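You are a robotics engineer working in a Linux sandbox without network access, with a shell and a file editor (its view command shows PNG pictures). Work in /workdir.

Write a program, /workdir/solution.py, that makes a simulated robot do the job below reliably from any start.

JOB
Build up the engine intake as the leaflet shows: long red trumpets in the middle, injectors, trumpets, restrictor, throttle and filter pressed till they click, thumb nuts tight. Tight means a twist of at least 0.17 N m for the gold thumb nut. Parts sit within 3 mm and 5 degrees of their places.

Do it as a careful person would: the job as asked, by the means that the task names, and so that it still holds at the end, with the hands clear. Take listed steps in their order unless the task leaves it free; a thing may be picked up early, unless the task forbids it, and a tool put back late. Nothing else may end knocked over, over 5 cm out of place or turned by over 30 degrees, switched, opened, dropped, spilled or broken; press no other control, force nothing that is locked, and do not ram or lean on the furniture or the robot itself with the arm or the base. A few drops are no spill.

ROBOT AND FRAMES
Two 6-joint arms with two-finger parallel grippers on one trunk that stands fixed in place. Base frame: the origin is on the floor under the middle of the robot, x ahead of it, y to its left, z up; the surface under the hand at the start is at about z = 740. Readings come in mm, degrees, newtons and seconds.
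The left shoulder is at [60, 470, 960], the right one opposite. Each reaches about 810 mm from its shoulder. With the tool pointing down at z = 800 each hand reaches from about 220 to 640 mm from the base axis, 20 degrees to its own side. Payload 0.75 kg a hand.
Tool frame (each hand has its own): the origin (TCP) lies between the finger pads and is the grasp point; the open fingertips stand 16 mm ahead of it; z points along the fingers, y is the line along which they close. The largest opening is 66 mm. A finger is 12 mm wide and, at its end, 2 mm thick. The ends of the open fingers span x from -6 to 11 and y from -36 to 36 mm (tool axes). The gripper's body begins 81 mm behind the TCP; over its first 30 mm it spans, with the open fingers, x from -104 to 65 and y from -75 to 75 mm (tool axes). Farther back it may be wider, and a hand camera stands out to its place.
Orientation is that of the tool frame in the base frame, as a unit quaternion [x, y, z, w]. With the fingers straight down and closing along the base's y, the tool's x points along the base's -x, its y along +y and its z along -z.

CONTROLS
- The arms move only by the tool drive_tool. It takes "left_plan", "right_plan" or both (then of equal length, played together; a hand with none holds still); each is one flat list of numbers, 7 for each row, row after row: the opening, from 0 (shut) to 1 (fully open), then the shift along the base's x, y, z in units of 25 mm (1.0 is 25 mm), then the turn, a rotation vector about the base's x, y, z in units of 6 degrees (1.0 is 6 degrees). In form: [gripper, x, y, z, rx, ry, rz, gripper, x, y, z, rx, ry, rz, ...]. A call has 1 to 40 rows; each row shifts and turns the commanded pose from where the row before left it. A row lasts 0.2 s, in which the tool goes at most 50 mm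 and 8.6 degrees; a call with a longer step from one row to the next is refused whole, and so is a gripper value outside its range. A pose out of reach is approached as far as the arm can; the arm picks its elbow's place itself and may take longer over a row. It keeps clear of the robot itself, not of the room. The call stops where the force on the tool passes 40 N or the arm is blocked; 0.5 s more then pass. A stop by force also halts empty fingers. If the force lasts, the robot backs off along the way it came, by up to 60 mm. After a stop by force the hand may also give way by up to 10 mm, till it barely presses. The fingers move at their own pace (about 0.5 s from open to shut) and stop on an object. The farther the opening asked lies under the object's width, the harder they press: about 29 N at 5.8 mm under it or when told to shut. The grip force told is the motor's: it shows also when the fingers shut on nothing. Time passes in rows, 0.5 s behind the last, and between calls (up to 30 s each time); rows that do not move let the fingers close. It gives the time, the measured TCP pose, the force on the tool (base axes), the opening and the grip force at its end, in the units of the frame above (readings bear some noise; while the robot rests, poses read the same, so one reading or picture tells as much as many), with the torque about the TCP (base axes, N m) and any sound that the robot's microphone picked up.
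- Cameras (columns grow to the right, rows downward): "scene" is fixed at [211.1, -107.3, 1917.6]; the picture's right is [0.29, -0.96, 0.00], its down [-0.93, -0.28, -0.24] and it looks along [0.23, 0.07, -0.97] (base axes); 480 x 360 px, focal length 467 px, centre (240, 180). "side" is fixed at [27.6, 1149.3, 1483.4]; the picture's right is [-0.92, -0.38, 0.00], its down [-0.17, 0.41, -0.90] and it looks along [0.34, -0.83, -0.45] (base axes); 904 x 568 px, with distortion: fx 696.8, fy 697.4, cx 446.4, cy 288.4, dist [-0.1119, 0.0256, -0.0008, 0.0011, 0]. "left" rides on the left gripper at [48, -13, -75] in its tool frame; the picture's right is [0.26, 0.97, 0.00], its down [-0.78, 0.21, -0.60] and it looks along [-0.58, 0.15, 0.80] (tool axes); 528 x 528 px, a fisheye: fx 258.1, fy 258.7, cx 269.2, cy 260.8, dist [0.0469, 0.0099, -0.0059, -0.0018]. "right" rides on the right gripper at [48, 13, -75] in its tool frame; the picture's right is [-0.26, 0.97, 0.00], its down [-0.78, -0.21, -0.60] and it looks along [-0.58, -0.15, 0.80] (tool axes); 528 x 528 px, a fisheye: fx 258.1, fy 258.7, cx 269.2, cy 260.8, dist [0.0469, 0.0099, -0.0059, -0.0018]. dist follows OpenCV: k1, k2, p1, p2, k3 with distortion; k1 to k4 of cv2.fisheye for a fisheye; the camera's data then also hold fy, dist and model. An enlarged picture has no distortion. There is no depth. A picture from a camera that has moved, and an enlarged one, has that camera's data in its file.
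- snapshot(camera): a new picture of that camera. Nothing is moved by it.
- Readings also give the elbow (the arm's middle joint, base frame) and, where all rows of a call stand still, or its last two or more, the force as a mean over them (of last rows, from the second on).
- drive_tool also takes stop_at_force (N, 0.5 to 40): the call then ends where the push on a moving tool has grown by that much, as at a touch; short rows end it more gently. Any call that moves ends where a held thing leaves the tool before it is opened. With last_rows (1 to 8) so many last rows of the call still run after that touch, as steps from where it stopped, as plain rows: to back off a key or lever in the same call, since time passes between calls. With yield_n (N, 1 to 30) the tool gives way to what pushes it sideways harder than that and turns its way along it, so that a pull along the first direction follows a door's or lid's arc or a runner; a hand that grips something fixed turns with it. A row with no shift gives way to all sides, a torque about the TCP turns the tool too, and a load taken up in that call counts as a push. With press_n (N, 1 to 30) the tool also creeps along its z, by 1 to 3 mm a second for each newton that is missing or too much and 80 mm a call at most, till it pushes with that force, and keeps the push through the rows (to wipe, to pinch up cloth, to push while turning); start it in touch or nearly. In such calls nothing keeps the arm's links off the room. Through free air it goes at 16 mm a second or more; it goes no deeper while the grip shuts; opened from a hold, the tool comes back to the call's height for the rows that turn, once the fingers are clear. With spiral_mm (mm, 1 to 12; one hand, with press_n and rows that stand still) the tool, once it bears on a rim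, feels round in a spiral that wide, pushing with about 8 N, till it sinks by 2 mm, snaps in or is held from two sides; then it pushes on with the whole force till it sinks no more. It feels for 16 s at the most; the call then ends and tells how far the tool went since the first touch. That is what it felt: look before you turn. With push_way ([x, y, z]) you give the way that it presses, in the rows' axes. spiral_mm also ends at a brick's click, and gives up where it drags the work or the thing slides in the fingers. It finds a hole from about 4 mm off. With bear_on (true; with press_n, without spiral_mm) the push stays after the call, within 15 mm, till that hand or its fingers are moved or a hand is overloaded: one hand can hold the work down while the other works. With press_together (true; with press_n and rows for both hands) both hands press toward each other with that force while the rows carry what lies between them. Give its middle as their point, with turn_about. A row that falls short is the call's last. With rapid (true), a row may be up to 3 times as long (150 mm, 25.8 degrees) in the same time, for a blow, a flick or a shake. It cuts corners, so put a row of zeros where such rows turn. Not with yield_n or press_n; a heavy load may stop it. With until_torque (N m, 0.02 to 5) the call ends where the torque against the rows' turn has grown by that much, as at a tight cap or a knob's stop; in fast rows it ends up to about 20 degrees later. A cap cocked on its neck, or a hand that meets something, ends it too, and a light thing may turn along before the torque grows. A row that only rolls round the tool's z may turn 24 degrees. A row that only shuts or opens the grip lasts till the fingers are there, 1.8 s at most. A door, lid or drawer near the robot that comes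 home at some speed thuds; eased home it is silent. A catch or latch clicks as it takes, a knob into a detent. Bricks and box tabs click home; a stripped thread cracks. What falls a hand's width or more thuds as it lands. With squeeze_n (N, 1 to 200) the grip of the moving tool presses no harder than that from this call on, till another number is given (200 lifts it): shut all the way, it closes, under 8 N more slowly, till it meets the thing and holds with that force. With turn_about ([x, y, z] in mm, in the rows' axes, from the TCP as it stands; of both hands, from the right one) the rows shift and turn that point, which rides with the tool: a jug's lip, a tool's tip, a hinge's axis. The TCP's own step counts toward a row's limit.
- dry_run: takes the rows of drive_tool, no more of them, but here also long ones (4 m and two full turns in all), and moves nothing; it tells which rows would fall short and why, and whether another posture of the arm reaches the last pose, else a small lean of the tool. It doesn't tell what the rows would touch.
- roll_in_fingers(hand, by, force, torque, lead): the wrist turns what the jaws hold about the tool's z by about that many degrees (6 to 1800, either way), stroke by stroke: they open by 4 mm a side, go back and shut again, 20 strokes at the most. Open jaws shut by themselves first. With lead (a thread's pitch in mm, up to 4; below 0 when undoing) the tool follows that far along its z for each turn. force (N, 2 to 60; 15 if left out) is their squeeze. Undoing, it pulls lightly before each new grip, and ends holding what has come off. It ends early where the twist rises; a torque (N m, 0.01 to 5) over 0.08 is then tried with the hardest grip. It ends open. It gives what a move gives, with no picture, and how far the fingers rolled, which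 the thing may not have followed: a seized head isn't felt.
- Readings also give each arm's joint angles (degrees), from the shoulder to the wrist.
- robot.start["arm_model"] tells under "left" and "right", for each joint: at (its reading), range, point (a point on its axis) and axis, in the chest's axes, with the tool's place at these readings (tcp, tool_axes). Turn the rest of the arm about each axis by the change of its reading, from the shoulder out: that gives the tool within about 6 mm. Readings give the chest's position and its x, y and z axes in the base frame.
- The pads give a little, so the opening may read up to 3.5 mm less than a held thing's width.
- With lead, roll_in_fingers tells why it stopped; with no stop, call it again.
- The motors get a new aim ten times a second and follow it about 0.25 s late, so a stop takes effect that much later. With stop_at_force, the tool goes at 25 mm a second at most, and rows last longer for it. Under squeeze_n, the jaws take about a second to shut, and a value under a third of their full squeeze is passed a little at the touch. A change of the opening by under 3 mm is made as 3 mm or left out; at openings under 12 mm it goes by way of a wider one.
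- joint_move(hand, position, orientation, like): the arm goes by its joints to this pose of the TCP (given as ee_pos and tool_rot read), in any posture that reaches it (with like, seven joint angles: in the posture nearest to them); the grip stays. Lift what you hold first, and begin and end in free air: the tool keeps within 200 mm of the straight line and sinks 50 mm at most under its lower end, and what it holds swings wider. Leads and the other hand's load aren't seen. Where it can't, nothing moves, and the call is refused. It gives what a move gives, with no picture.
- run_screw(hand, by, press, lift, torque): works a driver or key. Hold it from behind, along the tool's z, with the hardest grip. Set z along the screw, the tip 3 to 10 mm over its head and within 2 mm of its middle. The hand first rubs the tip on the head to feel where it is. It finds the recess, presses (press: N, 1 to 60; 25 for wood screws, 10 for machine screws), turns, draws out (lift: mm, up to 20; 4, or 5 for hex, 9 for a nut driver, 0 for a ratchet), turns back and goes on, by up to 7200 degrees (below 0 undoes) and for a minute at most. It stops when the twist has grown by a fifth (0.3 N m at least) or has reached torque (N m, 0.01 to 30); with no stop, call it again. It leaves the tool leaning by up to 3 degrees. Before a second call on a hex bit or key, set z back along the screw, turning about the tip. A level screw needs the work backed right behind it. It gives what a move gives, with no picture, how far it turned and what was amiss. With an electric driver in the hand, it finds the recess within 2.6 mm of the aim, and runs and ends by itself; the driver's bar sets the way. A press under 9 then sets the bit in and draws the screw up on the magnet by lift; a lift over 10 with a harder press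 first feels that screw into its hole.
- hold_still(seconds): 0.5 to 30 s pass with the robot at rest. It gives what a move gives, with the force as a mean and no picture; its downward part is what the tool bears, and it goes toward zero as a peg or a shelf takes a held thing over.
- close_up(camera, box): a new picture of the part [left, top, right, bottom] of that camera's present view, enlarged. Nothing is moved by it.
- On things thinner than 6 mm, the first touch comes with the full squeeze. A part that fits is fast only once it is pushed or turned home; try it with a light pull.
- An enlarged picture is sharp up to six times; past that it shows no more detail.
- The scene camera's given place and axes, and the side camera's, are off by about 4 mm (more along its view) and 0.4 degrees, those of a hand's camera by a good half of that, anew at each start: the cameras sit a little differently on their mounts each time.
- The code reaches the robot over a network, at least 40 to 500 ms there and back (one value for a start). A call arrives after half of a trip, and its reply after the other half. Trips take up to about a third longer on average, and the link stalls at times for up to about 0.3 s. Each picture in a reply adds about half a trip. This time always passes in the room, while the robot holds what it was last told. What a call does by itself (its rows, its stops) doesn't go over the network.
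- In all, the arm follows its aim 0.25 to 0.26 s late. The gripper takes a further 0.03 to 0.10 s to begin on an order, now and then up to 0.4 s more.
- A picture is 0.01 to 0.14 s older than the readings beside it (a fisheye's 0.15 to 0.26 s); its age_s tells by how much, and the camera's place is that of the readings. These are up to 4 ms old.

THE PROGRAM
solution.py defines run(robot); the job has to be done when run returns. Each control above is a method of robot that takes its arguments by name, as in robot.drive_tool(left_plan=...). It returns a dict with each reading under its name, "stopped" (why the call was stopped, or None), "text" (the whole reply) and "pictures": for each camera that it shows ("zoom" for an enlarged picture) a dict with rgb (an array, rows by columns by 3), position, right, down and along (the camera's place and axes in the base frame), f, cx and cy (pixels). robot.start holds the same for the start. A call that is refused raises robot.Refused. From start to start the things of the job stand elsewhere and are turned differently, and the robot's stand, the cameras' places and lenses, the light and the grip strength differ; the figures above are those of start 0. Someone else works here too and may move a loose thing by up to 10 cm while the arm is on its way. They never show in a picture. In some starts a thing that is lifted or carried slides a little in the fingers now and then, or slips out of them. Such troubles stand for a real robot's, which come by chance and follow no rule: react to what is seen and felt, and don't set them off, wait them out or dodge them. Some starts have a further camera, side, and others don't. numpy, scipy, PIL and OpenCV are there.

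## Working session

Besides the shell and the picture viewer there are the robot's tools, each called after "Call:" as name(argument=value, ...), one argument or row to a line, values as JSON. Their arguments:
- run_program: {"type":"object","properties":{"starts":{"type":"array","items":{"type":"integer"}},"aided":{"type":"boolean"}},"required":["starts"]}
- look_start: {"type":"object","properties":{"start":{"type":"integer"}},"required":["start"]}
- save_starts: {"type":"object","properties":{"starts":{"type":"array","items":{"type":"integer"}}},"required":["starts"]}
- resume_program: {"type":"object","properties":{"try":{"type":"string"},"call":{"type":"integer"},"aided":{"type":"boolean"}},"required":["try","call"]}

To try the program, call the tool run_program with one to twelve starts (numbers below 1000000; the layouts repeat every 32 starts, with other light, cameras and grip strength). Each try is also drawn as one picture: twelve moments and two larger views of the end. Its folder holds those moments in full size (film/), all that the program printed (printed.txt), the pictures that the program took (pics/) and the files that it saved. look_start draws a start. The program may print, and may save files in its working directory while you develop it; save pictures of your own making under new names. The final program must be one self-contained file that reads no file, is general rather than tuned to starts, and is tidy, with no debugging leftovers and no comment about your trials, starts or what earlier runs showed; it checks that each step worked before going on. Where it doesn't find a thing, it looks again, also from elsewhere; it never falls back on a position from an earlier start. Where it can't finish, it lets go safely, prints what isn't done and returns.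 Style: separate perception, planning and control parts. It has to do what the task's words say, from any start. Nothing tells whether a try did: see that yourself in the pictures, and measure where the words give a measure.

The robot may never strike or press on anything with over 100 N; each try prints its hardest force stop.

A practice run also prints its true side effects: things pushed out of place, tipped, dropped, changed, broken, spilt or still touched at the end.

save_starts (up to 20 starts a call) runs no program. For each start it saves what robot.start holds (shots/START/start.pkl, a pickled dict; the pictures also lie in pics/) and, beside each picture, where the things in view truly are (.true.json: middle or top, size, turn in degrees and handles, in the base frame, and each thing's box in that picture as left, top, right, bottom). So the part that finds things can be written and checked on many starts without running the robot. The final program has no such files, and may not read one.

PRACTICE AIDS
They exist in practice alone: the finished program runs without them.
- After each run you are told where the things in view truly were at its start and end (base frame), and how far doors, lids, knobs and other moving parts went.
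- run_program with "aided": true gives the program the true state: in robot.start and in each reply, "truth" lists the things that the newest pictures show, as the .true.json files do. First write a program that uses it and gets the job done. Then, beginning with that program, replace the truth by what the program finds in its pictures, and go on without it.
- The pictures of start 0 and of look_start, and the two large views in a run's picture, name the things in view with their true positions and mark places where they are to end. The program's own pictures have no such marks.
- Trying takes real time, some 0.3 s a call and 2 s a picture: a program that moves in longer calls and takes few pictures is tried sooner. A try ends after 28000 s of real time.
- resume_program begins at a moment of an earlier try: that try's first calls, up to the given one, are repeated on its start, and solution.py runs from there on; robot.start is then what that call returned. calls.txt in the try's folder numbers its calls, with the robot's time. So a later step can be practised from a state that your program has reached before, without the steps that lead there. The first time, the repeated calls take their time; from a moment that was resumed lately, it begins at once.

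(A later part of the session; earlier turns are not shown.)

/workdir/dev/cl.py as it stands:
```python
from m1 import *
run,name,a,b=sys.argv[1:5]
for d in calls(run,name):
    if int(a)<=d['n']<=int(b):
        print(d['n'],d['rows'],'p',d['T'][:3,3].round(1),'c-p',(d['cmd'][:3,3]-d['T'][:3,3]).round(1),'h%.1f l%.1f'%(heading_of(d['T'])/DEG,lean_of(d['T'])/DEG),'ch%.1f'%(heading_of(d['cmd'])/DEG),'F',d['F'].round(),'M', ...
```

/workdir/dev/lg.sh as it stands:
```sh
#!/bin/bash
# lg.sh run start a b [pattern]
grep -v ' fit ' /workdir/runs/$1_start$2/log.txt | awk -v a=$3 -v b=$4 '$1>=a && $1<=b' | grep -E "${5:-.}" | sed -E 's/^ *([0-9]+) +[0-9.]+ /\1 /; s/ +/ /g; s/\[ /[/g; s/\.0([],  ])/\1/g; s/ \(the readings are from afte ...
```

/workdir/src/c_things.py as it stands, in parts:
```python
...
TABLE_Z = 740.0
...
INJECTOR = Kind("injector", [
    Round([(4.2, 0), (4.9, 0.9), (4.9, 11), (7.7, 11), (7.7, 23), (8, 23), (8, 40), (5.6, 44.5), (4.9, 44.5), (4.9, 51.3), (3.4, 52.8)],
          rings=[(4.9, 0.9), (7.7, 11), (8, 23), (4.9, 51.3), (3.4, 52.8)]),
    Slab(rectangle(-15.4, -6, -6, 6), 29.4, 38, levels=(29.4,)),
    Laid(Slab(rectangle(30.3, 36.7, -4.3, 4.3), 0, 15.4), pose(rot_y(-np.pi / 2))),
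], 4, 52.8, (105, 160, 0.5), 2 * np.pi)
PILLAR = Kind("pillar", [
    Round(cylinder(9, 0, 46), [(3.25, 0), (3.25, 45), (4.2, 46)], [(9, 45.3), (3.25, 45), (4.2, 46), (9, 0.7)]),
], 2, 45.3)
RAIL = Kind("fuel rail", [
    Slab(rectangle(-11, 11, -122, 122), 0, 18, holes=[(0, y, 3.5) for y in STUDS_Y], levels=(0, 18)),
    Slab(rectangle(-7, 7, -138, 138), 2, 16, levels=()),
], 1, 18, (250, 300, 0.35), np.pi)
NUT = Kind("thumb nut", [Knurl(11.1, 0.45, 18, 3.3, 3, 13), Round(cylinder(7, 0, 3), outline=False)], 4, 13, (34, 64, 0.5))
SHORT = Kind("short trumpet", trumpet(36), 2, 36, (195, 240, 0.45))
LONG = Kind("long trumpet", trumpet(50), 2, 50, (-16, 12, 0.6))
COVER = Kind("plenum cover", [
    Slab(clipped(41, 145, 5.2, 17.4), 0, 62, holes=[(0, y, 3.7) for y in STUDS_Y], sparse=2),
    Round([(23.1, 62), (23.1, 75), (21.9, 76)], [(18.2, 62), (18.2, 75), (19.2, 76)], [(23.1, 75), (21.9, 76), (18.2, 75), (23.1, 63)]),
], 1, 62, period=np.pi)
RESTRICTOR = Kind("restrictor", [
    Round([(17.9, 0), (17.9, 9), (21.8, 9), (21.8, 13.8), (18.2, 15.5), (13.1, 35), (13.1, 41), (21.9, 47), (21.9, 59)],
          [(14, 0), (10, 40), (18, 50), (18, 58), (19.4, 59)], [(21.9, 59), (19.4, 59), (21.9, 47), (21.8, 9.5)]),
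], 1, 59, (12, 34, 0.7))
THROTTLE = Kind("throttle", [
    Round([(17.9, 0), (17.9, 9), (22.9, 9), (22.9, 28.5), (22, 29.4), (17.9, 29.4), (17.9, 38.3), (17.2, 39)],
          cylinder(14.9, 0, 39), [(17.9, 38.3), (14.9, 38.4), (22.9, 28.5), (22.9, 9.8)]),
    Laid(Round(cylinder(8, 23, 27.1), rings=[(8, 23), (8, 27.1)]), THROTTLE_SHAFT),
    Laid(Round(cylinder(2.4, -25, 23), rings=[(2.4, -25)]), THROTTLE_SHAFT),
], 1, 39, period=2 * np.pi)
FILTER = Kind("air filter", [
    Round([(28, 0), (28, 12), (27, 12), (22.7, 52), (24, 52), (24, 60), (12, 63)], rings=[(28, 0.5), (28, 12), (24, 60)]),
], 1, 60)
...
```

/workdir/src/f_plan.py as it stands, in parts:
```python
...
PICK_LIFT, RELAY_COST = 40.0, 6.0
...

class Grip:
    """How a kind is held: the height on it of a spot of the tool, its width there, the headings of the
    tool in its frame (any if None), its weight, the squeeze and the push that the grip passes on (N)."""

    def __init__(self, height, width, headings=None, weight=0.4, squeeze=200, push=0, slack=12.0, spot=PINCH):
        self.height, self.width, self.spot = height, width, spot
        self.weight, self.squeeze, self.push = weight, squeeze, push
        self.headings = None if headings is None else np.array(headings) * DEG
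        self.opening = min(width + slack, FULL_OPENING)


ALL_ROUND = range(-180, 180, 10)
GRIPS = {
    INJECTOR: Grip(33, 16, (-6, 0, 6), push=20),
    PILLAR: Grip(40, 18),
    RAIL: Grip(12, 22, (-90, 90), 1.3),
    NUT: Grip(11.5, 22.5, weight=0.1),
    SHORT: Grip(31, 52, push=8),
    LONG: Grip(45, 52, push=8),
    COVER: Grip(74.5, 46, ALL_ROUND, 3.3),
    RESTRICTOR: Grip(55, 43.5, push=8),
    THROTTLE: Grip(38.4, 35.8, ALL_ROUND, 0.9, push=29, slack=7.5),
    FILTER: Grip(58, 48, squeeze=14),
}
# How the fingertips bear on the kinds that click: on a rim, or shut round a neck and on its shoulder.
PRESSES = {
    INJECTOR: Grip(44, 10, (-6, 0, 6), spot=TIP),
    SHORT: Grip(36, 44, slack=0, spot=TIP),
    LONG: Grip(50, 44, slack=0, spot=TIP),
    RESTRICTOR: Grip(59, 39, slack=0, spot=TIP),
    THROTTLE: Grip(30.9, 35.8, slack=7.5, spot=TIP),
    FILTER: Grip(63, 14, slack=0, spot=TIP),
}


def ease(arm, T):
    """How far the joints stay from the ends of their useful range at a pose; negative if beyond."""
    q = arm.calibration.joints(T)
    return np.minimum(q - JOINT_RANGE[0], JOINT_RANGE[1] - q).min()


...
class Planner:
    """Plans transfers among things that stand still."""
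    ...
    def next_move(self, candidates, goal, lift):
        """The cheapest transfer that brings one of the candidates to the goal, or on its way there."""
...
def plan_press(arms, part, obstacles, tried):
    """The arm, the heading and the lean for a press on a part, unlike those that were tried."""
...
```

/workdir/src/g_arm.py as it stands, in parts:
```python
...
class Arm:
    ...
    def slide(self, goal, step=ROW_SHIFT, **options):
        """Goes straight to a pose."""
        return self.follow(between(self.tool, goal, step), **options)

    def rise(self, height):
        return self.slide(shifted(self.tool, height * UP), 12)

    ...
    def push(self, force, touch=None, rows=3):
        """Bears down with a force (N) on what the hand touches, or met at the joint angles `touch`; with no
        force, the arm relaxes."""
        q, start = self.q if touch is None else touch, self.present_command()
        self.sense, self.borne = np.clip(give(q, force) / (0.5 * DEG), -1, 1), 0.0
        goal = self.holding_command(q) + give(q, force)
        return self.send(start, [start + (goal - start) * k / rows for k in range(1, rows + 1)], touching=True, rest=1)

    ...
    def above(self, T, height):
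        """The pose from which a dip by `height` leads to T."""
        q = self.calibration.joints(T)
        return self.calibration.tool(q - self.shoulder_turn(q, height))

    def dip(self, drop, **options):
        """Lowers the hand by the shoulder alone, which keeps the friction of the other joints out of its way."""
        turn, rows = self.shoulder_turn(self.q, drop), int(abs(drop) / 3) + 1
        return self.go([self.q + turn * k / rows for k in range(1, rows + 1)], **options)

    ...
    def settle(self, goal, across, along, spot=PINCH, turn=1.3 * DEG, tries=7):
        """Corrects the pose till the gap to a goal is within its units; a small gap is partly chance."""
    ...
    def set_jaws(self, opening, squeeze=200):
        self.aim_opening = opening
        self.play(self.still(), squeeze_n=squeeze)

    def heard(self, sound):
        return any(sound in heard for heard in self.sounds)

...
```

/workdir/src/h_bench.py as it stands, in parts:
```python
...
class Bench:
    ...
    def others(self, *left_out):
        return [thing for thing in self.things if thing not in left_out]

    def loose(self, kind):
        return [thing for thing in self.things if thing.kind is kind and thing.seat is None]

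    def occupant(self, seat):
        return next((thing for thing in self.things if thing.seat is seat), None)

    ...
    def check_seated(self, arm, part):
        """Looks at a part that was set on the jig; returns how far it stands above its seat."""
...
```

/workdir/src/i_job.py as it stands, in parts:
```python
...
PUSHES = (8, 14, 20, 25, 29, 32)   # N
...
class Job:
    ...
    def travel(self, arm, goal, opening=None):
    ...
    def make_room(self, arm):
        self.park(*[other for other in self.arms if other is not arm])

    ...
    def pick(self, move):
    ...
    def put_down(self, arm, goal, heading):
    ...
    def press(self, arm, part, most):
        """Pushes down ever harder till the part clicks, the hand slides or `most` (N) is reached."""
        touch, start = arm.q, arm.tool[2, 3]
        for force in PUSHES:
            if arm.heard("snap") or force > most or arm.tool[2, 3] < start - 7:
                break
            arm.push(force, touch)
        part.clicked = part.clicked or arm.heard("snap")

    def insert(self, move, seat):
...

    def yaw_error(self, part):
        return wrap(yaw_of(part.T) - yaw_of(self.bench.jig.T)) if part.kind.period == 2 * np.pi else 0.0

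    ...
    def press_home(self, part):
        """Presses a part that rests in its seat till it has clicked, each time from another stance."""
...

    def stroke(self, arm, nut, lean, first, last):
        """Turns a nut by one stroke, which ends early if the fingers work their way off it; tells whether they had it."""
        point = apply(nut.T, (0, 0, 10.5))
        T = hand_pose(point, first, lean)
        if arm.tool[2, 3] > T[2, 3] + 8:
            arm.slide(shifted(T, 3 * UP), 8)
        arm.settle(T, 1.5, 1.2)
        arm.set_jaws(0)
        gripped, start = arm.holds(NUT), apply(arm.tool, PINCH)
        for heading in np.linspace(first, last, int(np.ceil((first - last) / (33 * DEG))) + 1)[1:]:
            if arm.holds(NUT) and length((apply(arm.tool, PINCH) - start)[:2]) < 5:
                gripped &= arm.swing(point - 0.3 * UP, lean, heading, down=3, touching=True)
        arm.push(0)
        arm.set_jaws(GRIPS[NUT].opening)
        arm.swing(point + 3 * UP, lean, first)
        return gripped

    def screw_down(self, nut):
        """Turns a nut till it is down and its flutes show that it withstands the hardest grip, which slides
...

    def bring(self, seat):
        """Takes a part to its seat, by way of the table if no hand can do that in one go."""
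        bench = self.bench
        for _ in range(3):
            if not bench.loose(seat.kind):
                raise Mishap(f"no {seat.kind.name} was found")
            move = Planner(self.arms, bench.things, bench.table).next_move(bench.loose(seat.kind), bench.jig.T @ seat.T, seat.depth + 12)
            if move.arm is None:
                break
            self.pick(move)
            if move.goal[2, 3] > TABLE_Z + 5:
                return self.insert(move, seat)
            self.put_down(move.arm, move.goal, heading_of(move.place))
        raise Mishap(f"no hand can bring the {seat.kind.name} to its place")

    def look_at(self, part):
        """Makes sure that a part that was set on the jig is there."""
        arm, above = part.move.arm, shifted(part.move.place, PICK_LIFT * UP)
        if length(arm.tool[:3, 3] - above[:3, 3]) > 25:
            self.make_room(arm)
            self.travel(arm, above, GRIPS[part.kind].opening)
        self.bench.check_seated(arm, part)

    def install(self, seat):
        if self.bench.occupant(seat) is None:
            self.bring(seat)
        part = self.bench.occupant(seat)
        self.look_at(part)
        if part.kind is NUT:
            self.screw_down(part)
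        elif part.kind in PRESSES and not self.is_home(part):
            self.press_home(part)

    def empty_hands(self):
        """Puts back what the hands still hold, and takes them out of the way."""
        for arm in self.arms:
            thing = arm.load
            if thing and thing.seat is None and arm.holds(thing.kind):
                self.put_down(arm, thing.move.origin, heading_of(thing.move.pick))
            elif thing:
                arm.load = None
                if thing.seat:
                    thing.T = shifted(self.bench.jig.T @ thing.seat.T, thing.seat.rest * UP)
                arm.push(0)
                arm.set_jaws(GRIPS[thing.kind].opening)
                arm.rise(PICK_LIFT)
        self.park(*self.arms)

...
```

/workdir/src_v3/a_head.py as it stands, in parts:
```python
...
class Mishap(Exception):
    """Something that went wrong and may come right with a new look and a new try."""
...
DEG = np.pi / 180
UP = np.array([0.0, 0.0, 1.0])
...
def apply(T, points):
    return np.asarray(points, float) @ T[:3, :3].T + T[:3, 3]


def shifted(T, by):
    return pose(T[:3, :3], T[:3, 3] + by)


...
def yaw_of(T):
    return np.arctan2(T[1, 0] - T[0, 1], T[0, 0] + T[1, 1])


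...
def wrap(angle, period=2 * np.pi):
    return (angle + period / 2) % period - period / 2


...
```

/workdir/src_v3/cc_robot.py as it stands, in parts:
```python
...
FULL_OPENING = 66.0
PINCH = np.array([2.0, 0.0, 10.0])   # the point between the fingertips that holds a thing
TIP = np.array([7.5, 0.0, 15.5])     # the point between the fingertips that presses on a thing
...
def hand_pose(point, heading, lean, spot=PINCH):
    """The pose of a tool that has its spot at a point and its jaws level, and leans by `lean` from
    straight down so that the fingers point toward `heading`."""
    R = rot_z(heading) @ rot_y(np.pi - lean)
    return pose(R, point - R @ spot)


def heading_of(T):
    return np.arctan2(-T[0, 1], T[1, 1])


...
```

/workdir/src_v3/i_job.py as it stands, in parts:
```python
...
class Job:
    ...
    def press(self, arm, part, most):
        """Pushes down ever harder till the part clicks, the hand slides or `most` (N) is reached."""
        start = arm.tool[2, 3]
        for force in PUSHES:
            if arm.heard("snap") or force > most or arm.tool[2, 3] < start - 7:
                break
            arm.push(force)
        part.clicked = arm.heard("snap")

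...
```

```bash
cd /workdir; cat > dev/ed.py <<'E'
def sub(f,a,b,n=1):
    s=open('/workdir/src/'+f).read(); assert s.count(a)>=1,(f,a); open('/workdir/src/'+f,'w').write(s.replace(a,b) if n==0 else s.replace(a,b,n))
def block(f,start,end,new):
    s=open('/workdir/src/'+f).read(); i=s.index(start); j=s.index(end,i) if end else len(s); open('/workdir/src/'+f,'w').write(s[:i]+new+s[j:])
E
cd dev; python - <<'E'
from ed import *
block('f_plan.py','class Grip:','def ease(','''class Grip:
    """How a kind is held: the height of the pinch on it, its width there, the headings of the tool in its
    frame (any if None), its weight, the squeeze, and the push that it gets in this grip (N)."""

    spot = PINCH

    def __init__(self, height, width, headings=None, weight=0.4, squeeze=200, push=0, slack=12.0):
        self.height, self.width = height, width
        self.weight, self.squeeze, self.push = weight, squeeze, push
        self.headings = None if headings is None else np.array(headings) * DEG
        self.opening = min(width + slack, FULL_OPENING)


class Press(Grip):
    """How the fingertips bear on a kind that clicks: at which height and how far apart. To reach a shoulder
    they pass the neck above it with some slack."""

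    spot = TIP

    def __init__(self, height, width, headings=None, slack=0.0):
        super().__init__(height, width, headings, slack=slack)


ALL_ROUND = range(-180, 180, 10)
GRIPS = {
    INJECTOR: Grip(33, 16, (-6, 0, 6), push=20),
    PILLAR: Grip(40, 18),
    RAIL: Grip(12, 22, (-90, 90), 1.3),
    NUT: Grip(11.5, 22.5, weight=0.1),
    SHORT: Grip(31, 52),
    LONG: Grip(45, 52),
    COVER: Grip(74.5, 46, ALL_ROUND, 3.3),
    RESTRICTOR: Grip(55, 43.5),
    THROTTLE: Grip(38.4, 35.8, ALL_ROUND, 0.9, slack=7.5),
    FILTER: Grip(58, 48, squeeze=14),
}
PRESSES = {
    INJECTOR: Press(41, 0, (-6, 0, 6), slack=22),
    SHORT: Press(36, 44),
    LONG: Press(50, 44),
    RESTRICTOR: Press(59, 37.7),
    THROTTLE: Press(29.4, 38, slack=6),
    FILTER: Press(63, 14),
}


''')
block('i_job.py','    def yaw_error(','    def stroke(','''    def press_home(self, part, tried):
        """Presses from above on a part that rests in its seat, from a stance unlike those that were tried."""
        press = PRESSES[part.kind]
        arm, heading, lean = plan_press(self.arms, part, self.bench.others(part), tried)
        tried.append((arm, heading, lean))
        self.make_room(arm)
        self.travel(arm, hand_pose(apply(part.T, (0, 0, press.height + 35)), heading, lean, TIP), press.opening)
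        self.bench.check_seated(arm, part)
        point = apply(part.T, (0, 0, press.height))
        start = arm.above(hand_pose(point, heading, lean, TIP), 5.5)
        arm.slide(shifted(start, 2 * UP), 8)
        arm.settle(start, 0.6, 2.0, TIP)
        arm.sounds = []
        arm.set_jaws(press.width)
        arm.dip(apply(arm.tool, TIP)[2] - point[2] + 3, touching=True)
        self.press(arm, part, PUSHES[-1] if len(tried) > 2 else 25)
        arm.push(0)
        arm.set_jaws(press.opening)
        arm.rise(PICK_LIFT)
        self.bench.check_seated(arm, part)

''')
sub('i_job.py','part.clicked = part.clicked or arm.heard("snap")','part.clicked = arm.heard("snap")')
block('i_job.py','    def install(','    def empty_hands(','''    def askew(self, part):
        """How far a part that has a front is turned from its place."""
        return abs(wrap(yaw_of(part.T) - yaw_of(self.bench.jig.T))) if part.kind.period == 2 * np.pi else 0.0

    def install(self, seat):
        """Sets a part in its seat and presses or screws it home. A click locks its turn, so before that
        one that is askew is taken up again."""
        tried = []
        for _ in range(8):
            if self.bench.occupant(seat) is None:
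                self.bring(seat)
            part = self.bench.occupant(seat)
            if not tried or part.move not in (None,) and part.move is not move:
                self.look_at(part)
            if part.kind is NUT:
                return self.screw_down(part)
            if part.kind not in PRESSES or part.clicked:
                return
            move = part.move
            if self.askew(part) > 3 * DEG:
                part.seat = None
            else:
                self.press_home(part, tried)
        raise Mishap(f"the {seat.kind.name} didn't click")

''')
block('i_job.py','    def install(','    def empty_hands(','''    def install(self, seat):
        """Sets a part in its seat and presses or screws it home. A click locks its turn, so a part that is
        askew before that is taken up again."""
        part, tried = self.bench.occupant(seat) or self.bring(seat), []
        self.look_at(part)
        if part.kind is NUT:
            self.screw_down(part)
        while part.kind in PRESSES and not part.clicked:
            if len(tried) == 7:
                raise Mishap(f"the {part.kind.name} didn't click")
            if self.askew(part) > 3 * DEG:
                part.seat = None
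                part = self.bring(seat, [part])
                self.look_at(part)
            if not part.clicked:
                self.press_home(part, tried)

''')
block('i_job.py','    def bring(','    def look_at(','''    def bring(self, seat, candidates=None):
        """Takes a part to its seat, by way of the table if no hand can do that in one go; returns it."""
        bench = self.bench
        for _ in range(3):
            candidates = candidates or bench.loose(seat.kind)
            if not candidates:
                raise Mishap(f"no {seat.kind.name} was found")
            move = Planner(self.arms, bench.things, bench.table).next_move(candidates, bench.jig.T @ seat.T, seat.depth + 12)
            if move.arm is None:
                break
            self.pick(move)
            if move.goal[2, 3] > TABLE_Z + 5:
                self.insert(move, seat)
                return move.thing
            self.put_down(move.arm, move.goal, heading_of(move.place))
        raise Mishap(f"no hand can bring the {seat.kind.name} to its place")

''')
E
cd ..; ./mk.sh x8; dev/lg.sh 026 1 177 185 | cut -c1-100; cd dev; python m1.py 026_start1 right 178 185
```

```text
177 SEEN restrictor 0.75 [-0.5 0.8 3.5 -0. 0.1 0. ] y0.1
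185 UNSETTLED [51. 38. 65. -14. 37. 18.]
185 hover r pinch [-0.5 0.4 198.2] h 38 l 40 F [-8. -10. 0.] Mz 0.05 open 38.6
178 6 dc [ 0.02  2.61  3.28 -1.46 -4.78  2.12] dq [ 0.03  0.94  3.03 -1.65 -4.47  2.55] q-c [-0.42 -0.3   0.11  1.77  0.15 -1.44] 
179 3 dc [ 0.    0.01  1.16 -0.15 -1.44 -0.16] dq [-0.    0.01  1.4   0.19 -1.41 -0.84] q-c [-0.42 -0.3   0.35  2.11  0.18 -2.12] 
180 3 dc [-0.    0.   -0.01 -0.31 -0.28  0.66] dq [-0.01  0.05  0.16 -0.71 -0.31  1.52] q-c [-0.43 -0.25  0.52  1.72  0.15 -1.26] 
181 3 dc [-0.   -0.01 -0.9   0.47  0.33 -0.79] dq [ 0.02 -0.02 -0.61  0.74  0.12 -1.2 ] q-c [-0.41 -0.26  0.81  1.99 -0.06 -1.67] 
182 3 dc [-0.    0.11 -0.01 -0.28  0.37  0.28] dq [ 0.01  0.07 -0.17  0.1   0.4  -0.34] q-c [-0.4  -0.3   0.65  2.37 -0.03 -2.29] 
183 3 dc [-0.    0.07 -0.01 -0.28  0.21  0.45] dq [-0.03 -0.02  0.04 -0.58 -0.    0.93] q-c [-0.43 -0.38  0.7   2.07 -0.24 -1.81] 
184 3 dc [ 0.    0.05  0.    0.3   0.13 -0.36] dq [-0.   -0.04  0.16 -0.01 -0.2  -0.19] q-c [-0.43 -0.47  0.86  1.76 -0.58 -1.63] 
185 3 dc [-0.    0.   -0.    0.23  0.14 -0.15] dq [ 0.02  0.08 -0.17  0.33  0.81 -0.1 ] q-c [-0.41 -0.39  0.7   1.86  0.09 -1.57] 
```

```bash
cd /workdir; rm -rf src_v4; cp -r src src_v4; df -h /workdir | tail -1; du -sh runs; free -g | head -2
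```

```text
/dev/vda        252G  4.2G   78G   6% /
2.6G	runs
               total        used        free      shared  buff/cache   available
Mem:               3           0           3           0           0           3
```

Call:
run_program(
  starts=[2,3,7,8,9,10,11,12],
  aided=true,
)

```text
start 2: the program ran to its end; ended at 3482 s after 1679 calls; force stops 1, the hardest at 40 N; side effects: none; picture: runs/027_start2/film.png
truly, at the start (base frame, mm): rail pillar middle [548.0, 244.0, 763.0], turned -109.0 degrees; rail pillar middle [625.0, 224.0, 763.0], turned -82.0 degrees; fuel rail middle [299.0, 17.0, 749.0], turned -90.0 degrees; plenum cover middle [581.0, 394.0, 778.0], turned -27.0 degrees; fuel injector middle [400.0, 47.0, 773.0], turned -106.0 degrees; fuel injector middle [385.0, -6.0, 773.0], turned -106.0 degrees; fuel injector middle [370.0, -58.0, 773.0], turned -106.0 degrees; fuel injector middle [354.0, -111.0, 773.0], turned -106.0 degrees; gold thumb nut middle [353.0, 122.0, 746.0], turned -79.0 degrees; gold thumb nut middle [388.0, 260.0, 746.0], turned -105.0 degrees; short intake trumpet middle [415.0, -224.0, 758.0], turned -77.0 degrees; long intake trumpet middle [315.0, -188.0, 765.0], turned -110.0 degrees; long intake trumpet middle [494.0, -200.0, 765.0], turned -87.0 degrees; short intake trumpet middle [471.0, -389.0, 758.0], turned -56.0 degrees; gold thumb nut middle [569.0, 183.0, 746.0], turned -126.0 degrees; gold thumb nut middle [375.0, 184.0, 746.0], turned -68.0 degrees
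truly, at the end (base frame, mm): rail pillar middle [477.0, 84.0, 777.0], turned -143.0 degrees; rail pillar middle [477.0, -55.0, 777.0], turned -96.0 degrees; fuel rail middle [477.0, 15.0, 809.0], turned -90.0 degrees; plenum cover middle [554.0, 15.0, 834.0], turned -90.0 degrees; fuel injector middle [473.0, 50.0, 782.0], turned -90.0 degrees; fuel injector middle [473.0, 120.0, 782.0], turned -90.0 degrees; fuel injector middle [473.0, -20.0, 782.0], turned -89.0 degrees; fuel injector middle [473.0, -90.0, 782.0], turned -89.0 degrees; gold thumb nut middle [477.0, -55.0, 824.0], turned -82.0 degrees; gold thumb nut middle [555.0, 85.0, 864.0], turned -102.0 degrees; short intake trumpet middle [555.0, -90.0, 806.0], turned -129.0 degrees; long intake trumpet middle [555.0, 50.0, 813.0], turned -120.0 degrees; long intake trumpet middle [555.0, -20.0, 813.0], turned -118.0 degrees; short intake trumpet middle [555.0, 120.0, 806.0], turned 20.0 degrees; gold thumb nut middle [555.0, -55.0, 864.0], turned -129.0 degrees; gold thumb nut middle [477.0, 85.0, 824.0], turned -69.0 degrees
685 MISHAP the short trumpet is not where it was
done 10 clock 3481.3
real 2945s

start 3: the program ran to its end; ended at 2768 s after 1579 calls; force stops 0; side effects: none; picture: runs/027_start3/film.png
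truly, at the start (base frame, mm): rail pillar middle [608.0, 207.0, 763.0], turned -61.0 degrees; rail pillar middle [676.0, 220.0, 763.0], turned -112.0 degrees; fuel rail middle [270.0, 10.0, 749.0], turned -83.0 degrees; plenum cover middle [474.0, 373.0, 778.0], turned 19.0 degrees; fuel injector middle [348.0, 48.0, 773.0], turned -87.0 degrees; fuel injector middle [351.0, -7.0, 773.0], turned -87.0 degrees; fuel injector middle [353.0, -62.0, 773.0], turned -87.0 degrees; fuel injector middle [356.0, -117.0, 773.0], turned -87.0 degrees; gold thumb nut middle [316.0, 179.0, 746.0], turned -111.0 degrees; gold thumb nut middle [366.0, 159.0, 746.0], turned -62.0 degrees; short intake trumpet middle [367.0, -195.0, 758.0], turned -87.0 degrees; long intake trumpet middle [286.0, -197.0, 765.0], turned -60.0 degrees; long intake trumpet middle [469.0, -210.0, 765.0], turned -97.0 degrees; short intake trumpet middle [402.0, -413.0, 758.0], turned -77.0 degrees; gold thumb nut middle [497.0, 206.0, 746.0], turned -92.0 degrees; gold thumb nut middle [574.0, 258.0, 746.0], turned -63.0 degrees
truly, at the end (base frame, mm): rail pillar middle [427.0, -55.0, 777.0], turned -142.0 degrees; rail pillar middle [427.0, 85.0, 777.0], turned -178.0 degrees; fuel rail middle [427.0, 15.0, 809.0], turned -90.0 degrees; plenum cover middle [505.0, 15.0, 834.0], turned -90.0 degrees; fuel injector middle [423.0, 120.0, 782.0], turned -90.0 degrees; fuel injector middle [423.0, -20.0, 782.0], turned -91.0 degrees; fuel injector middle [423.0, -90.0, 782.0], turned -90.0 degrees; fuel injector middle [423.0, 50.0, 782.0], turned -90.0 degrees; gold thumb nut middle [505.0, -55.0, 864.0], turned 159.0 degrees; gold thumb nut middle [505.0, 85.0, 864.0], turned -120.0 degrees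; short intake trumpet middle [505.0, 120.0, 806.0], turned -35.0 degrees; long intake trumpet middle [505.0, -20.0, 813.0], turned -118.0 degrees; long intake trumpet middle [505.0, 50.0, 813.0], turned -119.0 degrees; short intake trumpet middle [505.0, -90.0, 806.0], turned -97.0 degrees; gold thumb nut middle [427.0, 85.0, 824.0], turned -105.0 degrees; gold thumb nut middle [427.0, -55.0, 824.0], turned -150.0 degrees
1441 MISHAP the restrictor is not where it was
done 10 clock 2767.9
real 2402s

start 7: the program ran to its end; ended at 2902 s after 1652 calls; force stops 0; side effects: intake filter on the floor; picture: runs/027_start7/film.png
truly, at the start (base frame, mm): rail pillar middle [657.0, 226.0, 763.0], turned -102.0 degrees; rail pillar middle [537.0, 227.0, 763.0], turned -107.0 degrees; fuel rail middle [314.0, 75.0, 749.0], turned -100.0 degrees; plenum cover middle [542.0, 426.0, 778.0], turned 0.0 degrees; fuel injector middle [392.0, 212.0, 773.0], turned -89.0 degrees; fuel injector middle [392.0, 157.0, 773.0], turned -89.0 degrees; fuel injector middle [393.0, 102.0, 773.0], turned -89.0 degrees; fuel injector middle [393.0, 47.0, 773.0], turned -89.0 degrees; gold thumb nut middle [335.0, 277.0, 746.0], turned -122.0 degrees; gold thumb nut middle [405.0, 345.0, 746.0], turned -122.0 degrees; short intake trumpet middle [418.0, -122.0, 758.0], turned -82.0 degrees; long intake trumpet middle [430.0, -289.0, 765.0], turned -69.0 degrees; long intake trumpet middle [497.0, -152.0, 765.0], turned -98.0 degrees; short intake trumpet middle [538.0, -341.0, 758.0], turned -69.0 degrees; gold thumb nut middle [489.0, 247.0, 746.0], turned -105.0 degrees; gold thumb nut middle [401.0, 288.0, 746.0], turned -127.0 degrees
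truly, at the end (base frame, mm): rail pillar middle [477.0, -5.0, 777.0], turned -138.0 degrees; rail pillar middle [476.0, 135.0, 777.0], turned -89.0 degrees; fuel rail middle [477.0, 65.0, 809.0], turned -90.0 degrees; plenum cover middle [554.0, 66.0, 834.0], turned -90.0 degrees; fuel injector middle [473.0, 100.0, 782.0], turned -91.0 degrees; fuel injector middle [473.0, 30.0, 782.0], turned -90.0 degrees; fuel injector middle [473.0, 170.0, 782.0], turned -90.0 degrees; fuel injector middle [473.0, -40.0, 782.0], turned -90.0 degrees; gold thumb nut middle [555.0, 135.0, 864.0], turned 141.0 degrees; gold thumb nut middle [555.0, -5.0, 866.0], turned -106.0 degrees; short intake trumpet middle [555.0, 170.0, 806.0], turned -94.0 degrees; long intake trumpet middle [555.0, 30.0, 813.0], turned 5.0 degrees; long intake trumpet middle [555.0, 100.0, 813.0], turned -49.0 degrees; short intake trumpet middle [555.0, -40.0, 806.0], turned -3.0 degrees; gold thumb nut middle [477.0, -5.0, 824.0], turned -114.0 degrees; gold thumb nut middle [477.0, 135.0, 824.0], turned -114.0 degrees
1606 MISHAP the air filter is not where it was
1616 MISHAP no air filter was found
1625 MISHAP no air filter was found
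1634 MISHAP no air filter was found
1643 MISHAP no air filter was found
1652 MISHAP no air filter was found
TROUBLE no air filter was found
done 9 clock 2872.6
real 2420s

start 8: the program ran to its end; ended at 2438 s after 1497 calls; force stops 0; side effects: none; picture: runs/027_start8/film.png
truly, at the start (base frame, mm): rail pillar middle [531.0, 278.0, 763.0], turned -92.0 degrees; rail pillar middle [543.0, 174.0, 763.0], turned -96.0 degrees; fuel rail middle [267.0, 36.0, 749.0], turned -84.0 degrees; plenum cover middle [456.0, 395.0, 778.0], turned -7.0 degrees; fuel injector middle [328.0, 112.0, 773.0], turned -85.0 degrees; fuel injector middle [333.0, 58.0, 773.0], turned -85.0 degrees; fuel injector middle [337.0, 3.0, 773.0], turned -85.0 degrees; fuel injector middle [342.0, -52.0, 773.0], turned -85.0 degrees; gold thumb nut middle [337.0, 175.0, 746.0], turned -64.0 degrees; gold thumb nut middle [486.0, 288.0, 746.0], turned -56.0 degrees; short intake trumpet middle [376.0, -164.0, 758.0], turned -54.0 degrees; long intake trumpet middle [333.0, -307.0, 765.0], turned -65.0 degrees; long intake trumpet middle [455.0, -210.0, 765.0], turned -90.0 degrees; short intake trumpet middle [333.0, -397.0, 758.0], turned -115.0 degrees; gold thumb nut middle [470.0, 179.0, 746.0], turned -83.0 degrees; gold thumb nut middle [383.0, 273.0, 746.0], turned -98.0 degrees
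truly, at the end (base frame, mm): rail pillar middle [427.0, -55.0, 777.0], turned -98.0 degrees; rail pillar middle [427.0, 84.0, 777.0], turned -56.0 degrees; fuel rail middle [427.0, 15.0, 809.0], turned -90.0 degrees; plenum cover middle [505.0, 14.0, 834.0], turned -91.0 degrees; fuel injector middle [423.0, 120.0, 782.0], turned -89.0 degrees; fuel injector middle [423.0, -20.0, 782.0], turned -90.0 degrees; fuel injector middle [423.0, 50.0, 782.0], turned -91.0 degrees; fuel injector middle [423.0, -90.0, 782.0], turned -90.0 degrees; gold thumb nut middle [505.0, -55.0, 864.0], turned -52.0 degrees; gold thumb nut middle [427.0, 85.0, 824.0], turned -105.0 degrees; short intake trumpet middle [505.0, 120.0, 806.0], turned -77.0 degrees; long intake trumpet middle [505.0, -20.0, 813.0], turned 0.0 degrees; long intake trumpet middle [505.0, 50.0, 813.0], turned -33.0 degrees; short intake trumpet middle [505.0, -90.0, 806.0], turned -36.0 degrees; gold thumb nut middle [427.0, -55.0, 824.0], turned -62.0 degrees; gold thumb nut middle [505.0, 85.0, 864.0], turned -132.0 degrees
done 10 clock 2437.9
real 2114s

start 9: the program ran to its end; ended at 2982 s after 1707 calls; force stops 0; side effects: none; picture: runs/027_start9/film.png
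truly, at the start (base frame, mm): rail pillar middle [476.0, 125.0, 763.0], turned -56.0 degrees; rail pillar middle [552.0, 197.0, 763.0], turned -83.0 degrees; fuel rail middle [303.0, -39.0, 749.0], turned -89.0 degrees; plenum cover middle [508.0, 300.0, 778.0], turned 8.0 degrees; fuel injector middle [356.0, 65.0, 773.0], turned -74.0 degrees; fuel injector middle [371.0, 12.0, 773.0], turned -74.0 degrees; fuel injector middle [386.0, -41.0, 773.0], turned -74.0 degrees; fuel injector middle [401.0, -94.0, 773.0], turned -74.0 degrees; gold thumb nut middle [350.0, 127.0, 746.0], turned -127.0 degrees; gold thumb nut middle [426.0, 136.0, 746.0], turned -88.0 degrees; short intake trumpet middle [470.0, -205.0, 758.0], turned -103.0 degrees; long intake trumpet middle [393.0, -354.0, 765.0], turned -101.0 degrees; long intake trumpet middle [624.0, -189.0, 765.0], turned -78.0 degrees; short intake trumpet middle [410.0, -460.0, 758.0], turned -87.0 degrees; gold thumb nut middle [361.0, 172.0, 746.0], turned -91.0 degrees; gold thumb nut middle [611.0, 165.0, 746.0], turned -121.0 degrees
truly, at the end (base frame, mm): rail pillar middle [477.0, -105.0, 777.0], turned -143.0 degrees; rail pillar middle [477.0, 35.0, 777.0], turned -132.0 degrees; fuel rail middle [477.0, -35.0, 809.0], turned -90.0 degrees; plenum cover middle [554.0, -35.0, 834.0], turned -90.0 degrees; fuel injector middle [473.0, 70.0, 782.0], turned -91.0 degrees; fuel injector middle [473.0, -140.0, 782.0], turned -90.0 degrees; fuel injector middle [473.0, -70.0, 782.0], turned -91.0 degrees; fuel injector middle [473.0, 0.0, 782.0], turned -89.0 degrees; gold thumb nut middle [477.0, -105.0, 824.0], turned -149.0 degrees; gold thumb nut middle [555.0, 35.0, 864.0], turned -60.0 degrees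; short intake trumpet middle [555.0, 70.0, 806.0], turned -127.0 degrees; long intake trumpet middle [555.0, 0.0, 813.0], turned -34.0 degrees; long intake trumpet middle [555.0, -70.0, 813.0], turned -16.0 degrees; short intake trumpet middle [555.0, -140.0, 806.0], turned -8.0 degrees; gold thumb nut middle [555.0, -105.0, 864.0], turned -173.0 degrees; gold thumb nut middle [477.0, 35.0, 824.0], turned -165.0 degrees
done 10 clock 2981.4
real 2530s

start 10: the program ran to its end; ended at 2889 s after 1635 calls; force stops 0; side effects: none; picture: runs/027_start10/film.png
truly, at the start (base frame, mm): rail pillar middle [478.0, 143.0, 763.0], turned -70.0 degrees; rail pillar middle [586.0, 233.0, 763.0], turned -123.0 degrees; fuel rail middle [291.0, -44.0, 749.0], turned -93.0 degrees; plenum cover middle [535.0, 332.0, 778.0], turned 2.0 degrees; fuel injector middle [363.0, 85.0, 773.0], turned -96.0 degrees; fuel injector middle [358.0, 30.0, 773.0], turned -96.0 degrees; fuel injector middle [352.0, -25.0, 773.0], turned -96.0 degrees; fuel injector middle [346.0, -79.0, 773.0], turned -96.0 degrees; gold thumb nut middle [391.0, 230.0, 746.0], turned -83.0 degrees; gold thumb nut middle [361.0, 155.0, 746.0], turned -128.0 degrees; short intake trumpet middle [369.0, -250.0, 758.0], turned -115.0 degrees; long intake trumpet middle [323.0, -350.0, 765.0], turned -58.0 degrees; long intake trumpet middle [508.0, -233.0, 765.0], turned -92.0 degrees; short intake trumpet middle [575.0, -449.0, 758.0], turned -52.0 degrees; gold thumb nut middle [532.0, 141.0, 746.0], turned -59.0 degrees; gold thumb nut middle [558.0, 187.0, 746.0], turned -92.0 degrees
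truly, at the end (base frame, mm): rail pillar middle [478.0, -105.0, 777.0], turned -57.0 degrees; rail pillar middle [478.0, 35.0, 777.0], turned -167.0 degrees; fuel rail middle [478.0, -35.0, 809.0], turned -90.0 degrees; plenum cover middle [554.0, -35.0, 834.0], turned -90.0 degrees; fuel injector middle [473.0, 0.0, 782.0], turned -89.0 degrees; fuel injector middle [473.0, 70.0, 782.0], turned -90.0 degrees; fuel injector middle [473.0, -70.0, 782.0], turned -90.0 degrees; fuel injector middle [473.0, -140.0, 782.0], turned -89.0 degrees; gold thumb nut middle [555.0, 35.0, 865.0], turned -11.0 degrees; gold thumb nut middle [477.0, -105.0, 824.0], turned -147.0 degrees; short intake trumpet middle [555.0, -140.0, 806.0], turned -163.0 degrees; long intake trumpet middle [555.0, -70.0, 813.0], turned -90.0 degrees; long intake trumpet middle [555.0, 0.0, 813.0], turned -116.0 degrees; short intake trumpet middle [555.0, 70.0, 806.0], turned 33.0 degrees; gold thumb nut middle [555.0, -105.0, 864.0], turned -160.0 degrees; gold thumb nut middle [477.0, 35.0, 824.0], turned -136.0 degrees
done 10 clock 2889.3
real 2434s

start 11: the program ran to its end; ended at 1336 s after 624 calls; force stops 0; side effects: none; picture: runs/027_start11/film.png
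truly, at the start (base frame, mm): rail pillar middle [605.0, 210.0, 763.0], turned -87.0 degrees; rail pillar middle [526.0, 261.0, 763.0], turned -79.0 degrees; fuel rail middle [264.0, -100.0, 749.0], turned -92.0 degrees; plenum cover middle [574.0, 360.0, 778.0], turned -14.0 degrees; fuel injector middle [338.0, 146.0, 773.0], turned -88.0 degrees; fuel injector middle [340.0, 91.0, 773.0], turned -88.0 degrees; fuel injector middle [343.0, 36.0, 773.0], turned -88.0 degrees; fuel injector middle [345.0, -19.0, 773.0], turned -88.0 degrees; gold thumb nut middle [369.0, 318.0, 746.0], turned -64.0 degrees; gold thumb nut middle [352.0, 225.0, 746.0], turned -103.0 degrees; short intake trumpet middle [339.0, -122.0, 758.0], turned -78.0 degrees; long intake trumpet middle [326.0, -293.0, 765.0], turned -111.0 degrees; long intake trumpet middle [447.0, -203.0, 765.0], turned -107.0 degrees; short intake trumpet middle [429.0, -420.0, 758.0], turned -63.0 degrees; gold thumb nut middle [281.0, 145.0, 746.0], turned -65.0 degrees; gold thumb nut middle [501.0, 204.0, 746.0], turned -61.0 degrees
truly, at the end (base frame, mm): rail pillar middle [427.0, -55.0, 777.0], turned -98.0 degrees; rail pillar middle [427.0, 85.0, 777.0], turned -126.0 degrees; fuel rail middle [427.0, 14.0, 809.0], turned -90.0 degrees; plenum cover middle [574.0, 360.0, 778.0], turned -14.0 degrees; fuel injector middle [423.0, -20.0, 782.0], turned -92.0 degrees; fuel injector middle [423.0, 120.0, 782.0], turned -91.0 degrees; fuel injector middle [423.0, 50.0, 782.0], turned -89.0 degrees; fuel injector middle [423.0, -90.0, 782.0], turned -91.0 degrees; gold thumb nut middle [369.0, 318.0, 746.0], turned -64.0 degrees; gold thumb nut middle [352.0, 225.0, 746.0], turned -103.0 degrees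; short intake trumpet middle [339.0, -122.0, 758.0], turned -78.0 degrees; long intake trumpet middle [326.0, -293.0, 765.0], turned -111.0 degrees; long intake trumpet middle [447.0, -203.0, 765.0], turned -107.0 degrees; short intake trumpet middle [429.0, -420.0, 758.0], turned -63.0 degrees; gold thumb nut middle [224.0, 89.0, 746.0], turned -62.0 degrees; gold thumb nut middle [427.0, -55.0, 824.0], turned -47.0 degrees
513 MISHAP the thumb nut is not where it was
535 MISHAP the fingers missed the thumb nut
557 MISHAP the fingers missed the thumb nut
579 MISHAP the fingers missed the thumb nut
601 MISHAP the fingers missed the thumb nut
623 MISHAP the fingers missed the thumb nut
TROUBLE the fingers missed the thumb nut
done 3 clock 1335.4
real 1085s

start 12: the program ran to its end; ended at 283 s after 168 calls; force stops 0; side effects: none; picture: runs/027_start12/film.png
truly, at the start (base frame, mm): rail pillar middle [580.0, 179.0, 763.0], turned -110.0 degrees; rail pillar middle [668.0, 251.0, 763.0], turned -113.0 degrees; fuel rail middle [362.0, -73.0, 749.0], turned -87.0 degrees; plenum cover middle [595.0, 346.0, 778.0], turned 9.0 degrees; fuel injector middle [428.0, 98.0, 773.0], turned -82.0 degrees; fuel injector middle [435.0, 44.0, 773.0], turned -82.0 degrees; fuel injector middle [442.0, -11.0, 773.0], turned -82.0 degrees; fuel injector middle [450.0, -65.0, 773.0], turned -82.0 degrees; gold thumb nut middle [354.0, 162.0, 746.0], turned -123.0 degrees; gold thumb nut middle [476.0, 197.0, 746.0], turned -100.0 degrees; short intake trumpet middle [482.0, -206.0, 758.0], turned -88.0 degrees; long intake trumpet middle [379.0, -272.0, 765.0], turned -123.0 degrees; long intake trumpet middle [560.0, -209.0, 765.0], turned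 -109.0 degrees; short intake trumpet middle [461.0, -401.0, 758.0], turned -96.0 degrees; gold thumb nut middle [413.0, 177.0, 746.0], turned -55.0 degrees; gold thumb nut middle [525.0, 187.0, 746.0], turned -127.0 degrees
truly, at the end (base frame, mm): rail pillar middle [580.0, 179.0, 763.0], turned -110.0 degrees; rail pillar middle [668.0, 251.0, 763.0], turned -113.0 degrees; fuel rail middle [362.0, -73.0, 749.0], turned -87.0 degrees; plenum cover middle [595.0, 346.0, 778.0], turned 9.0 degrees; fuel injector middle [523.0, 120.0, 782.0], turned -90.0 degrees; fuel injector middle [523.0, -20.0, 782.0], turned -91.0 degrees; fuel injector middle [523.0, -90.0, 782.0], turned -90.0 degrees; fuel injector middle [449.0, -64.0, 773.0], turned -82.0 degrees; gold thumb nut middle [354.0, 162.0, 746.0], turned -123.0 degrees; gold thumb nut middle [476.0, 197.0, 746.0], turned -100.0 degrees; short intake trumpet middle [482.0, -206.0, 758.0], turned -88.0 degrees; long intake trumpet middle [379.0, -272.0, 765.0], turned -123.0 degrees; long intake trumpet middle [560.0, -209.0, 765.0], turned -109.0 degrees; short intake trumpet middle [461.0, -401.0, 758.0], turned -96.0 degrees; gold thumb nut middle [413.0, 177.0, 746.0], turned -55.0 degrees; gold thumb nut middle [525.0, 187.0, 746.0], turned -127.0 degrees
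122 MISHAP no hand can bring the injector to its place
132 MISHAP no hand can bring the injector to its place
141 MISHAP no hand can bring the injector to its place
150 MISHAP no hand can bring the injector to its place
159 MISHAP no hand can bring the injector to its place
168 MISHAP no hand can bring the injector to its place
TROUBLE no hand can bring the injector to its place
done 0 clock 231.8
real 360s
```

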